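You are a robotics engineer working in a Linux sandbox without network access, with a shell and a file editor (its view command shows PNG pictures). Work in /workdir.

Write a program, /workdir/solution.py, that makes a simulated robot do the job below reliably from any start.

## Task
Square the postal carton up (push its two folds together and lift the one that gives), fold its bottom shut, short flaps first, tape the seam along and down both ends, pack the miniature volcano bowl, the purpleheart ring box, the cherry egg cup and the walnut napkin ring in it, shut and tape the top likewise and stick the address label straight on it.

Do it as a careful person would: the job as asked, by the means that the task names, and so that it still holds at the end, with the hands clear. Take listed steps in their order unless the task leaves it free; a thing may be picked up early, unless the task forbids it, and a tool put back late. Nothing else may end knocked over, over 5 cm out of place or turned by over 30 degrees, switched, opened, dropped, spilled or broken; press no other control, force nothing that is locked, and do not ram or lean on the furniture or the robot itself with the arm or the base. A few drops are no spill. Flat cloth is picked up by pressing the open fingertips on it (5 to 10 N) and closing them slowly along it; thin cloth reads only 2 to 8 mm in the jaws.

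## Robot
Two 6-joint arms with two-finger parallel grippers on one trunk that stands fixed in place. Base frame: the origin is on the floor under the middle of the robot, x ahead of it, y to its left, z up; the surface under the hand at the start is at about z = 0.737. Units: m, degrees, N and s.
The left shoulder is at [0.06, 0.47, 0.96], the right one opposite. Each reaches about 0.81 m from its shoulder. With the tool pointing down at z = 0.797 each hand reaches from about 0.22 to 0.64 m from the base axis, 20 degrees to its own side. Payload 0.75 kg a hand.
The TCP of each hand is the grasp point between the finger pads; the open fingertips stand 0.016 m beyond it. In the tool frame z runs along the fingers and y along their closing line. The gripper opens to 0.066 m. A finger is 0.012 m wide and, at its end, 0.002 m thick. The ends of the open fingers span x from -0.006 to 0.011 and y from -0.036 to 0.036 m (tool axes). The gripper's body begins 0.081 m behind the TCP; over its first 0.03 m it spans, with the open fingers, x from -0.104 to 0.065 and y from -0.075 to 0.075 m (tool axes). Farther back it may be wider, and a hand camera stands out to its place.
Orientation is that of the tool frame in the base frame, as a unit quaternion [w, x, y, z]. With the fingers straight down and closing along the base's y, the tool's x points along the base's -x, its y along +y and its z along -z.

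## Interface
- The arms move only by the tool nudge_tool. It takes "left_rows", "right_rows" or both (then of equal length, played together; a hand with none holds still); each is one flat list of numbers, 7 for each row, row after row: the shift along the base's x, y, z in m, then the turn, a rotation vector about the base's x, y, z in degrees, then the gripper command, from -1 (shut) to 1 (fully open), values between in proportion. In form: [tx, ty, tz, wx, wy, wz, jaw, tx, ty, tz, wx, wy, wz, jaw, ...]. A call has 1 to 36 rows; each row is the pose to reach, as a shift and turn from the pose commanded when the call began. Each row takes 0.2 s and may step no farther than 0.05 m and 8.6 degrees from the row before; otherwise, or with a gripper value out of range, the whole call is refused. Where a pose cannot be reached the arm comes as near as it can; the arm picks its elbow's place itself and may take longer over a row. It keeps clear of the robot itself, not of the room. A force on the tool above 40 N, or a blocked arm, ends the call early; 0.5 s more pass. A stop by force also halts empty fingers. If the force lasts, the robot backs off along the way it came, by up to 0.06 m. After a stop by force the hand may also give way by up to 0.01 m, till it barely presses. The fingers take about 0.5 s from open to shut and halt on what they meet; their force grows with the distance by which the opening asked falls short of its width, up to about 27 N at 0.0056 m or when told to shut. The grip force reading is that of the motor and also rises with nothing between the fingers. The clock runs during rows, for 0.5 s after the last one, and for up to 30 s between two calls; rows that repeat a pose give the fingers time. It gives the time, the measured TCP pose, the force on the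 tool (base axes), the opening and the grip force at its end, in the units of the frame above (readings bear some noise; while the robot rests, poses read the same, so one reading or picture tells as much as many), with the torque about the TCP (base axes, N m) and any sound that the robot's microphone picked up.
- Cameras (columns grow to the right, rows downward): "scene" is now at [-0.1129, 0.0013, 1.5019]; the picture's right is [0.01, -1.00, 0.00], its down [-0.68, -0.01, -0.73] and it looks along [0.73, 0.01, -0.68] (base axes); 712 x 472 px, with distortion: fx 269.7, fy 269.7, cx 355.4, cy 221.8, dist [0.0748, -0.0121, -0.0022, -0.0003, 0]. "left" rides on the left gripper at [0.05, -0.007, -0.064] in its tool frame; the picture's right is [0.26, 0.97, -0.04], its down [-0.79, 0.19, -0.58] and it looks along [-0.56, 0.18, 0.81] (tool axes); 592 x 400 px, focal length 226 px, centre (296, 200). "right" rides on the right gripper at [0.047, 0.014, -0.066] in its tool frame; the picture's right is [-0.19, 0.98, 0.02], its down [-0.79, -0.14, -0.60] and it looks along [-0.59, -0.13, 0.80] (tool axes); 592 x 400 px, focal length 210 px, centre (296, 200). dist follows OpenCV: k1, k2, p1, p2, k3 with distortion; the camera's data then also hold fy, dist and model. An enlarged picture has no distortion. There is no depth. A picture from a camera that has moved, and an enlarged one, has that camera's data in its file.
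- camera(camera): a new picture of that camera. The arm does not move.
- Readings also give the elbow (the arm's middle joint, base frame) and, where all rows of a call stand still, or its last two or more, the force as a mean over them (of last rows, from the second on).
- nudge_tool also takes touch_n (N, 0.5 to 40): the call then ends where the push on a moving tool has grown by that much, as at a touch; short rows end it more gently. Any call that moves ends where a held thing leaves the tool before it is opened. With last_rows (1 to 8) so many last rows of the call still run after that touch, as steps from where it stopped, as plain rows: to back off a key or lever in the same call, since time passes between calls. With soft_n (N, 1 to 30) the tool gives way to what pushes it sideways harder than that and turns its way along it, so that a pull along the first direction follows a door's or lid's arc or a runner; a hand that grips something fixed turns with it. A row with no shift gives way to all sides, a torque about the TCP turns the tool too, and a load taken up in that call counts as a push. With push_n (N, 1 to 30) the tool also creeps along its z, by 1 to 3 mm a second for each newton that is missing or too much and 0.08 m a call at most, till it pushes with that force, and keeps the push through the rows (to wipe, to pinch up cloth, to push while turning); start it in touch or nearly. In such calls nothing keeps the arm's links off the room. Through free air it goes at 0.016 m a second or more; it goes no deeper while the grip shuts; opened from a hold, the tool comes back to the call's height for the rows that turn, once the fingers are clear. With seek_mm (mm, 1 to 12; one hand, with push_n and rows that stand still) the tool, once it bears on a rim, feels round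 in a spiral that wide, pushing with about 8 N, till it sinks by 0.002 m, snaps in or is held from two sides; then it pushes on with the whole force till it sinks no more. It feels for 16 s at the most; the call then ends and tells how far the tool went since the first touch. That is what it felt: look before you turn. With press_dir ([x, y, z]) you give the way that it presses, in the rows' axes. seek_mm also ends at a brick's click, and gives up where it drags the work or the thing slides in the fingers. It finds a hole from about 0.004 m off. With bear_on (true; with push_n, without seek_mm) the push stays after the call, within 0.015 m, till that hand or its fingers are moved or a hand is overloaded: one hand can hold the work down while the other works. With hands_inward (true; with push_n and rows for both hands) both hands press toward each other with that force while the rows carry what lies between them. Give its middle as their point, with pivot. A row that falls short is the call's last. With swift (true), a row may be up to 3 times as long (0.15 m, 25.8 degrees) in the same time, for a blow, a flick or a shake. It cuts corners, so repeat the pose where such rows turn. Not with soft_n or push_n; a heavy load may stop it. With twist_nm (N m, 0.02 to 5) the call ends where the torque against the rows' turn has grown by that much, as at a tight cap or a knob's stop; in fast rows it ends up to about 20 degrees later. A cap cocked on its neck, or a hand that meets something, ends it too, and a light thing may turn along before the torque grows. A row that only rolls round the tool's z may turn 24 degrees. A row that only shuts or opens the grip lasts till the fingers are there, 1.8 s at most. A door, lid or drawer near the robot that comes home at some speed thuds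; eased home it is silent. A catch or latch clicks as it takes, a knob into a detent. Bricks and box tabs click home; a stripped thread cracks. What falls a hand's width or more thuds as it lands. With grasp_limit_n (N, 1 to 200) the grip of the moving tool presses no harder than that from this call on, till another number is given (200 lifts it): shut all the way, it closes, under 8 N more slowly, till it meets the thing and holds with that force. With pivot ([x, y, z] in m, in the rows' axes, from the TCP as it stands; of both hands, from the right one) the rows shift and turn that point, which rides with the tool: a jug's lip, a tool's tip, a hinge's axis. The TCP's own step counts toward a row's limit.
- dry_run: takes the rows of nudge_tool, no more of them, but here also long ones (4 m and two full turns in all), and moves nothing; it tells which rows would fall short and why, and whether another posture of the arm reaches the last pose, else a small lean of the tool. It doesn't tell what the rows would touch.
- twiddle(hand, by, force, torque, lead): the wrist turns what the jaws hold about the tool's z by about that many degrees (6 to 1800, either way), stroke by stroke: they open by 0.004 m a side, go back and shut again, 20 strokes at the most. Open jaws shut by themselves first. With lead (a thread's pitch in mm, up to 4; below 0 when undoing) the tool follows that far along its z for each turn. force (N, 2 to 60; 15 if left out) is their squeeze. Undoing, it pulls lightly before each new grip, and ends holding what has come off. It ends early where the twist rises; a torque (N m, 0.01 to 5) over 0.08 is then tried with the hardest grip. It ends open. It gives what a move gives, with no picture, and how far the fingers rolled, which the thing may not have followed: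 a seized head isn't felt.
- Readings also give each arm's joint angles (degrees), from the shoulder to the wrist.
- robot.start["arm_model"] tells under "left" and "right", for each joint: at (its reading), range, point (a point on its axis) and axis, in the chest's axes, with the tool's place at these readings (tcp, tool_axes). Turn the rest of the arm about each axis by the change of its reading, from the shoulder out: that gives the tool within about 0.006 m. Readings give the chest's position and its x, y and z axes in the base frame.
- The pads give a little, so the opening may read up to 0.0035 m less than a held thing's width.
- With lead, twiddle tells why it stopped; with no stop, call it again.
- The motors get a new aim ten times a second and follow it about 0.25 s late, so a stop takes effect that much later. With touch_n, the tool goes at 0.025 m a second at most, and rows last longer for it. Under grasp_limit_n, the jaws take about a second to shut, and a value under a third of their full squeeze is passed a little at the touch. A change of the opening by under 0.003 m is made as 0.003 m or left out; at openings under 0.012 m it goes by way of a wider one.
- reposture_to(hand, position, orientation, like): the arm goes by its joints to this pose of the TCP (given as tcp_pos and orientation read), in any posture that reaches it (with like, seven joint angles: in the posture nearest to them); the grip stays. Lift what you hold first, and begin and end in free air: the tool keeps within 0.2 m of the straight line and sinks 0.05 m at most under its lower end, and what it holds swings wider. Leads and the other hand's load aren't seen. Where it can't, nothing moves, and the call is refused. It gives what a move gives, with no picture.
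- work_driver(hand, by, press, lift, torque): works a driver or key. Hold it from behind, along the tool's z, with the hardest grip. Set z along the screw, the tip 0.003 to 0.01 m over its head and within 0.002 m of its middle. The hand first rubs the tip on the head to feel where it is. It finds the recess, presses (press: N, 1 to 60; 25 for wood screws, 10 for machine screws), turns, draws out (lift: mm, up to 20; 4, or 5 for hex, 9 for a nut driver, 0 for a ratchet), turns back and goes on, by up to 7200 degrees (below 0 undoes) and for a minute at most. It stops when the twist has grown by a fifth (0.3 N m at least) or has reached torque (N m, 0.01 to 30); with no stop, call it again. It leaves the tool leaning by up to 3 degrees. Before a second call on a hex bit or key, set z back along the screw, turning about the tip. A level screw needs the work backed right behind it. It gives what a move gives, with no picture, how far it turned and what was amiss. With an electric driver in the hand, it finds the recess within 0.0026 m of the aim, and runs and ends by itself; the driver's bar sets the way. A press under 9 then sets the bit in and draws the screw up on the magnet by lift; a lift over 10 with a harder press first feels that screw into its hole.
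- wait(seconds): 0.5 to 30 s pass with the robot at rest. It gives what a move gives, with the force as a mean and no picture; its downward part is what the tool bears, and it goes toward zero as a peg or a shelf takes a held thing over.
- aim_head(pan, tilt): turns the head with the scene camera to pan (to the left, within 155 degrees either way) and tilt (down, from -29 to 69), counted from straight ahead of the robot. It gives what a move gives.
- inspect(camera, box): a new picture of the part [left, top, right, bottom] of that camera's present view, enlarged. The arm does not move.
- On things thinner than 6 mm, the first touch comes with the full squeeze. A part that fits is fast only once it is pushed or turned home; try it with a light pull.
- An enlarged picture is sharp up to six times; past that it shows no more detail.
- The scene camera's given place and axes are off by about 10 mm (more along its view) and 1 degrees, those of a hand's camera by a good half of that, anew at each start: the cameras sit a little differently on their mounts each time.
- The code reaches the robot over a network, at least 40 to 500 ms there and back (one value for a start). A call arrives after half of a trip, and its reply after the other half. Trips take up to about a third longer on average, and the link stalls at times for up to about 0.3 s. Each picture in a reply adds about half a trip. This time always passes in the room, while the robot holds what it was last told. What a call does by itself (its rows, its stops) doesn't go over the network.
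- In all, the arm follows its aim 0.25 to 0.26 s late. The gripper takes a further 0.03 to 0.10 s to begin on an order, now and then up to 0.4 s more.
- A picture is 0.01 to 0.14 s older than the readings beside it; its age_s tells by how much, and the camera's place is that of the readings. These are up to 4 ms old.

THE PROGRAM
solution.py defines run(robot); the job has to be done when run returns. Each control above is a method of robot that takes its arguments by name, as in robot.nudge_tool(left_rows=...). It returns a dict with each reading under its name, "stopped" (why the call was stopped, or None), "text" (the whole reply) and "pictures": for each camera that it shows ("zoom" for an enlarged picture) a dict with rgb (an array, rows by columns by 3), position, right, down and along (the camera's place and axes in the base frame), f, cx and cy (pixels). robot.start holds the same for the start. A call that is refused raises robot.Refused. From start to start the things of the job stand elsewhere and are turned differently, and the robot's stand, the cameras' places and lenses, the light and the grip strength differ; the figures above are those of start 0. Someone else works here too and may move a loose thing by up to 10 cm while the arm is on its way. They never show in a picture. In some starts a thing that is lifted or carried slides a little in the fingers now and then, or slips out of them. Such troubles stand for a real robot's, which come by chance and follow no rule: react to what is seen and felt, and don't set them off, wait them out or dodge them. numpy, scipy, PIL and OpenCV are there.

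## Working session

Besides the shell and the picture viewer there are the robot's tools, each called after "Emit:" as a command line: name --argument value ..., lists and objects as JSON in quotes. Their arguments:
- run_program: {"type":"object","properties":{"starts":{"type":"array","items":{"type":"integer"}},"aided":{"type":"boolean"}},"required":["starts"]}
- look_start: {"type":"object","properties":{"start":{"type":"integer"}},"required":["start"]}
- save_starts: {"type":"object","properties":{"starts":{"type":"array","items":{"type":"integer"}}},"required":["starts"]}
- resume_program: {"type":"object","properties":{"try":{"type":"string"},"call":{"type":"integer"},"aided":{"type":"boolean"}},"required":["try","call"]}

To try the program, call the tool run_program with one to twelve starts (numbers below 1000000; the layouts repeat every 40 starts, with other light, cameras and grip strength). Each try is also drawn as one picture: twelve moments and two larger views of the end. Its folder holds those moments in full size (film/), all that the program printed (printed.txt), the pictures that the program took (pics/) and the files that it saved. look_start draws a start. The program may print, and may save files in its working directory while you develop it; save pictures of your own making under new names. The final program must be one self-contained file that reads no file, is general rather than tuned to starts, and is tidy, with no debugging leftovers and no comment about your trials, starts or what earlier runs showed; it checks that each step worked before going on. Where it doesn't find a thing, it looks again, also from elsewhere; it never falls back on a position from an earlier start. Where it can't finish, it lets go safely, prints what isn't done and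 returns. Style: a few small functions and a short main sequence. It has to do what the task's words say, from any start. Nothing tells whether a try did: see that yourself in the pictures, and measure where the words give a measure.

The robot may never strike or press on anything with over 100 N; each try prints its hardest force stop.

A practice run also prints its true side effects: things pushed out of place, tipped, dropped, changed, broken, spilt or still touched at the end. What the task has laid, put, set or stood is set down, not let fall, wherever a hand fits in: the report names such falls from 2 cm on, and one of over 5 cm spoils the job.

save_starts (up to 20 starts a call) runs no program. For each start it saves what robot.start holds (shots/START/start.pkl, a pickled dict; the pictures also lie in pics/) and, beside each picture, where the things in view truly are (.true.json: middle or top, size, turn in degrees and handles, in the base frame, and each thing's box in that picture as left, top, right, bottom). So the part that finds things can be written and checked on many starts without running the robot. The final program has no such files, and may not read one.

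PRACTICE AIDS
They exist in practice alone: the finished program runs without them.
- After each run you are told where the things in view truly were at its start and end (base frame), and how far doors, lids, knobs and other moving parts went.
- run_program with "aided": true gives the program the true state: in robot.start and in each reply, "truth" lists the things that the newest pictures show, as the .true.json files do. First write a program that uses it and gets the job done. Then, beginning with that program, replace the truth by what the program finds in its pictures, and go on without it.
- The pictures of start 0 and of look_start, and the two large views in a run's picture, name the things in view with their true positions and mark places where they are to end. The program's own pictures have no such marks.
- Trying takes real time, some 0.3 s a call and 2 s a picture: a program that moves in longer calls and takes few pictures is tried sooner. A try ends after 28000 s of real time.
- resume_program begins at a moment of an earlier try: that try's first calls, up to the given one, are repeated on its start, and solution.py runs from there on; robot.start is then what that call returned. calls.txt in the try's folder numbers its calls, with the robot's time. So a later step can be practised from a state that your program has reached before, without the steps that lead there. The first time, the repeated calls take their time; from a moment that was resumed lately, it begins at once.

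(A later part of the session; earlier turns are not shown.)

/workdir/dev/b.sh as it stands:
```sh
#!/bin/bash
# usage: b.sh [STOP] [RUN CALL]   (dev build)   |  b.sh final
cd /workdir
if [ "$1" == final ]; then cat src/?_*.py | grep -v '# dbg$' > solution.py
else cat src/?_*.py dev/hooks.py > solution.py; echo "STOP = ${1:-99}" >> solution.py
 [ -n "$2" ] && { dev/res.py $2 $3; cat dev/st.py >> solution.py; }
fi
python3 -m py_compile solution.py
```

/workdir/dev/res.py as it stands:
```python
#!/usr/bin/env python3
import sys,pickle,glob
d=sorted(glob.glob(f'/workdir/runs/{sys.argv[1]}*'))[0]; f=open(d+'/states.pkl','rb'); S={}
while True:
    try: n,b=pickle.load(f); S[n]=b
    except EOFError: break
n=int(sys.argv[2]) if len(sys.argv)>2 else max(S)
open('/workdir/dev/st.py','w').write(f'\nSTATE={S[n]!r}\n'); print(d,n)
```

```bash
cd /workdir && cat src/b_plan.py src/c_vision.py
```

```text
Solid = namedtuple("Solid", "centre along half round top")
PLATFORM = Solid(np.zeros(3), X, (0.165, 0.7), 0.0, 0.835)
TABLE = Solid(np.zeros(3), X, (2, 2), 0.0, 0.75)
TABLE_BACK = Solid(np.array([0.89, 0, 0]), X, (0.2, 1), 0.0, 1.01)
FINGER = np.array([(x * s, y, z, r) for s in (1, -1) for x, y, z, r in (
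    (4, 1, 14, 2), (7, 4, 0, 4.5), (9, 7, -15, 7.5), (11, 12, -35, 12), (13, 12, -58, 13))]) / 1000
BODY = np.array([(0, y, z, 18) for y in range(-60, 61, 30) for z in (-89, -118)] + [
    (0, 0, -150, 35), (0, 0, -195, 38), (-42, 0, -125, 18), (-88, 0, -120, 26), (52, 0, -78, 12)]) / 1000


def heading(degrees):
    return turn(Z, degrees) @ X


def bearing(v):
    return np.degrees(np.arctan2(v[1], v[0]))


def slope(u, degrees):
    """The direction that rises from a level one by so many degrees."""
    return np.cos(np.radians(degrees)) * u + np.sin(np.radians(degrees)) * Z


def axes(along):
    """Level axes: along, to its left, and up."""
    return np.array([[along[0], -along[1], 0], [along[1], along[0], 0], [0, 0, 1]])


def balls(pose):
    """The hand as a set of balls: their centres and radii."""
    finger = FINGER + [0, (pose.jaw + 1) * 0.0165, 0, 0]
    both = np.vstack([finger, finger * [1, -1, 1, 1], BODY])
    return pose.p + both[:, :3] @ pose.R.T, both[:, 3]


def distance(points, solid):
    """How far points are from an upright block with rounded corners."""
    d = np.abs((points - solid.centre) @ axes(solid.along))[..., :2] - solid.half
    side = norm(np.maximum(d, 0), axis=-1) + np.minimum(d.max(-1), 0) - solid.round
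    over = points[..., 2] - solid.top
    return np.hypot(np.maximum(side, 0), np.maximum(over, 0)) + np.minimum(np.maximum(side, over), 0)


def clearance(pose, solids):
    centres, radii = balls(pose)
    return min(((distance(centres, solid) - radii).min() for solid in solids), default=1)


def ease(arm, poses, solids=()):
    """Above 0 if the arm reaches these poses and touches nothing; 1 with room to spare."""
    worst = 1.0
    for pose in poses:
        q = arm.angles(pose)
        if margin(q) < 0:
            return -9.0
        worst = min(worst, margin(q) / 10, (q[3] - 18) / 20, (q[5] - 15) / 12, (165 - abs(q[4])) / 15,
                    (clearance(pose, [PLATFORM]) - 0.011) / 0.005, clearance(pose, solids) / 0.015)
    return worst


def shifted(pose, by):
    return pose._replace(p=pose.p + by)


def above(pose, height=0.08):
    return shifted(pose, height * Z)._replace(push=NO_PUSH)


def moved(pose, R, about, to):
    """A pose that rides on a thing which turns about a point and takes that point to another."""
    return pose._replace(p=to + R @ (pose.p - about), R=R @ pose.R, push=R @ pose.push)


def finger_at(point, R, side, push=NO_PUSH, gap=0.066):
    """The pose that puts the tip of one open finger, that toward a side, at a point."""
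    return tip_at(point - gap / 2 * R[:, 1] * np.sign(R[:, 1] @ side), R, gap / 0.033 - 1, push)


def gap(a, b):
    """The level gap from the outline of one block to another block."""
    edge = np.linspace(-1, 1, 13)
    outline = np.array([(*p, 0) for t in edge for s in (-1, 1) for p in ((t, s), (s, t))]) * [*a.half, 0]
    return distance(a.centre + outline @ axes(a.along).T, b._replace(top=9)).min() - a.round


def bounds(parts, yaw):
    """The upright block around some parts."""
    points = corners(parts) @ turn(Z, yaw)
    low, high = points.min(0), points.max(0)
    half = (high - low)[:2] / 2
    radius = half.min() if parts[0].shape[1] > 4 else 0.0
    return Solid(turn(Z, yaw) @ (*low[:2] + half, low[2]), heading(yaw), half - radius, radius, high[2])


def free_way(arm, pose, solids):
    """The rows that take an arm to a pose by its joints, with the shoulder raised as far as the room asks."""
    q, jaw, solids = arm.angles(pose), arm.goal.jaw if pose.jaw is None else pose.jaw, [PLATFORM, TABLE, *solids]
    if margin(q) < 0:
        raise Failed(f"a place is out of the {arm.side} arm's reach")

    def leg(a, b):
        poses = [arm.pose(angles) for angles in np.linspace(a, b, 9)]
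        count = max(strides(*pair, 0.04 / 8, 7.5 / 8) for pair in zip(poses, poses[1:]))
        return [arm.pose(angles)._replace(jaw=jaw) for angles in np.linspace(a, b, count + 1)[1:]]
    ends, ways = [(end.p, clearance(end, solids)) for end in (arm.goal, pose._replace(jaw=jaw))], []
    for lifts in sorted(product((0, 7, 15, 25), repeat=2), key=sum):
        stops = [arm.q, *(np.array([arm.q, q]) - np.outer(lifts, np.eye(7)[1])), q]
        way = [row for a, b in zip(stops, stops[1:]) if norm(a - b) > 0 for row in leg(a, b)] or [pose._replace(jaw=jaw)]
        lack = max(min(0.035, *(room + 0.15 * norm(row.p - p) for p, room in ends)) - clearance(row, solids) for row in way)
        if lack < 0.004:
            return way
        ways.append((lack + sum(lifts) / 5000, way))
    log('  !! tight swing', arm.side, round(1000 * min(w[0] for w in ways)))  # dbg
    return min(ways, key=lambda way: way[0])[1]


def feel_down(arm, depth=0.02):
    """Lower a hand bit by bit until it bears on something; gives how far it went."""
    before, start = arm.force[2], arm.goal.p[2]
    while arm.force[2] < max(before, 0) + 5 and arm.goal.p[2] > start - depth:
        arm.move(shifted(arm.goal, -0.0025 * Z))
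    return start - arm.goal.p[2]


class View:
    """A camera, set right by a shift and a turn. Pixels are complex numbers: column + 1j * row."""

    def __init__(self, picture, error):
        self.f, self.middle, self.size = picture["f"], picture["cx"] + 1j * picture["cy"], np.array(picture["rgb"].shape[1::-1])
        self.given = picture["position"], np.column_stack([picture[k] for k in ("right", "down", "along")])
        self.correct(error)

    def correct(self, error):
        self.error, self.eye, self.axes = error, self.given[0] + error[:3], Rot.from_rotvec(error[3:]).as_matrix() @ self.given[1]
        return self

    def pixel(self, points):
        d = (points - self.eye) @ self.axes
        return self.middle + self.f * (d[..., 0] + 1j * d[..., 1]) / np.maximum(d[..., 2], 0.01)

    def hull(self, points):
        pixels = self.pixel(points)
        return cv2.convexHull(np.int32(np.c_[pixels.real, pixels.imag].round()))


class Shot(View):
    """A picture with its tones (brightness, redness, yellowness) and the doubled directions of its edges."""

    def __init__(self, picture, error):
        super().__init__(picture, error)
        self.rgb = picture["rgb"]  # dbg
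        light = np.log(cv2.GaussianBlur(np.float32(picture["rgb"]), (0, 0), 1) + 8)
        self.tone = light @ np.float32([[1 / 3, 1, 0.5], [1 / 3, -1, 0.5], [1 / 3, 0, -1]])
        edges = (cv2.Sobel(self.tone, -1, 1, 0) + 1j * cv2.Sobel(self.tone, -1, 0, 1)) ** 2
        edges = (edges / (np.median(np.abs(edges), (0, 1)) + 1e-6)).sum(-1)
        self.edges = np.float32(np.dstack([edges.real, edges.imag]) / (np.abs(edges) + 30)[..., None])

    def keep_white(self):
        """Keep only the edges around what is whitest."""
        white = cv2.morphologyEx(self.tone[..., 0] - self.tone[..., 2], cv2.MORPH_CLOSE, np.ones((15, 15)))
        self.edges *= cv2.morphologyEx(np.uint8(white > np.percentile(white, 98) - 0.3), cv2.MORPH_GRADIENT, np.ones((9, 9)))[..., None]

    def blank(self, parts):
        """Drop the edges that belong to a known thing."""
        hull = self.hull(corners(parts))
        cv2.polylines(cv2.fillConvexPoly(self.edges, hull, 0), [hull], True, 0, 4)

    def matcher(self, parts, blur, hiders=()):
        """A function that tells, for sets of these parts' corners, how well their outline lies on the picture's edges."""
        a, b, t = outline(parts, self, max(3, 1.5 * blur), hiders)
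        field = cv2.GaussianBlur(self.edges, (0, 0), blur)

        def match(points):
            pixels = np.complex64(self.pixel(points))
            d = pixels[:, b] - pixels[:, a] + np.float32(1e-6)
            return -(sample(field, pixels[:, a] + t * d).view(np.complex64)[..., 0] * d.conj() / d).real.mean(-1)
        return match if len(t) else lambda points: np.zeros(len(points))

    def match(self, parts, blur=1, hiders=()):
        return self.matcher(parts, blur, hiders)(corners(parts)[None])[0]


def sample(image, pixels):
    return cv2.remap(image, np.float32(pixels.real), np.float32(pixels.imag), cv2.INTER_LINEAR)


def block(centre, edges):
    """A part is a convex body between two rings of corners. This one has three edge vectors."""
    return centre + np.array([[(-1, -1, s), (1, -1, s), (1, 1, s), (-1, 1, s)] for s in (-1, 1)]) @ np.array(edges) / 2


def turned(*profiles, at=(0, 0, 0)):
    """Round upright parts, each from the radius and height of its lower and its upper rim."""
    ring = np.array([heading(a) for a in range(0, 360, 15)])
    return [at + np.array([r0 * ring + h0 * Z, r1 * ring + h1 * Z]) for r0, h0, r1, h1 in profiles]


def corners(parts):
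    return np.concatenate(parts, None).reshape(-1, 3)


def hidden(points, eye, part):
    planes = ConvexHull(part.reshape(-1, 3)).equations
    near, far = (p @ planes[:, :3].T + planes[:, 3] + 1e-4 for p in (eye, points))
    t = near / (near - far + 1e-12)
    return np.where(near > far, t, 0).max(-1) < np.minimum(np.where(near < far, t, 1).min(-1), 1)


def outline(parts, view, spacing, hiders):
    """Points on the visible edges of parts, each as the numbers of two corners and its share of the way between them."""
    points, lines, first = corners(parts), [], 0
    for low, high in parts:
        k = np.arange(len(low))
        facing = (np.cross(np.roll(low, -1, 0) - low, high - low) * (view.eye - low)).sum(-1) > 0
        sides, rim = k[(facing != np.roll(facing, 1)) | (len(k) == 4)], np.c_[k, np.roll(k, -1)]
        lines.append(first + np.vstack([rim, rim + len(k), np.c_[sides, sides + len(k)]]))
        first += 2 * len(k)
    lines = np.vstack(lines)
    ends = np.r_[0, np.cumsum(np.abs(np.diff(view.pixel(points)[lines])))]
    t, line = np.modf(np.interp(np.arange(0.5, ends[-1], spacing), ends, range(len(ends))))
    a, b = lines[line.astype(int)].T
    points = points[a] + t[:, None] * (points[b] - points[a])
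    seen = ~np.any([hidden(points, view.eye, part) for part in (*parts, *hiders)], 0)
    return a[seen], b[seen], np.float32(t[seen])


def fit(shot, model, guess, spread, blurs=(8, 4, 2, 1), hiders=()):
    """The best match of a model with a picture, and the model's numbers for it, about so far from a guess."""
    best, scatter, random = np.array(guess, float), 0, np.random.default_rng(0)
    for blur in blurs:
        parts = model(*best)
        match, points = shot.matcher(parts, blur, hiders), corners(parts)
        slopes = np.array([corners(model(*best + step)) - points for step in np.diag(spread) / 20]) * 20
        mean, scatter = np.zeros(len(best)), scatter + np.eye(len(best)) * (blur / blurs[0]) ** 2
        for _ in range(4):
            trials = random.multivariate_normal(mean, scatter, 100 * len(best))
            doubt = 0.002 / blur * ((trials + (best - guess) / spread) ** 2).sum(1)
            elite = trials[np.argsort(doubt - match(points + np.tensordot(trials, slopes, 1)))[:6 * len(best)]]
            mean, scatter = elite.mean(0), 1.5 * np.cov(elite.T)
        best += mean * spread
    return shot.match(model(*best), 1, hiders), best


def best_of(scored):
    return max(scored, key=lambda pair: pair[0])


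def search(shot, thing, area, turns):
    """The best match of a thing anywhere in an area, turned by up to so many degrees either way, and the thing there."""
    size = norm(corners(thing.shape(*thing.place[3:]))[:, :2], axis=1).max()
    grain, found = 0.002 + size / 70, []
    tiles = np.ceil(np.ptp(area, axis=1) / (0.12 + 1.3 * size)).astype(int)
    tile, blur, stride = np.ptp(area, axis=1) / tiles, grain * shot.f / norm(shot.eye - (*np.mean(area, 1), thing.table)), 200 * grain / size
    shifts = np.array(list(product(*(np.arange(-side / 2, side / 2, 1.4 * grain) for side in tile), [0])))
    for i, j, yaw in product(*map(range, tiles), np.arange(-turns, turns + 1, stride)):
        place = np.r_[np.min(area, 1) + tile * (i + 0.5, j + 0.5), thing.place[2] + yaw, thing.place[3:]]
        parts = thing.model(*place)
        matches = shot.matcher(parts, blur)(corners(parts) + shifts[:, None])
        place[:2] += shifts[matches.argmax(), :2]
        found.append((matches.max(), *place))
    spread = (grain, grain, stride / 2, *thing.spread[3:])
    match, place = best_of(fit(shot, thing.model, guess[1:], spread, (blur, (blur + 1) / 2, 1)) for guess in sorted(found)[-5:])
    return match, thing._replace(place=place)
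```

```bash
cd /workdir && rm -rf dev/src_103 && cp -r src dev/src_103 && dev/b.sh final && wc solution.py && grep -n -E "log\(|note\(|seen\(|fmt\(|begin\(|dbg" solution.py; python3 -m pyflakes solution.py 2>&1 | head; awk 'length>150' solution.py | wc -l
```

```text
 1662 11102 84483 solution.py
392:        light = np.log(cv2.GaussianBlur(np.float32(picture["rgb"]), (0, 0), 1) + 8)
python3.13: No module named pyflakes
1
```

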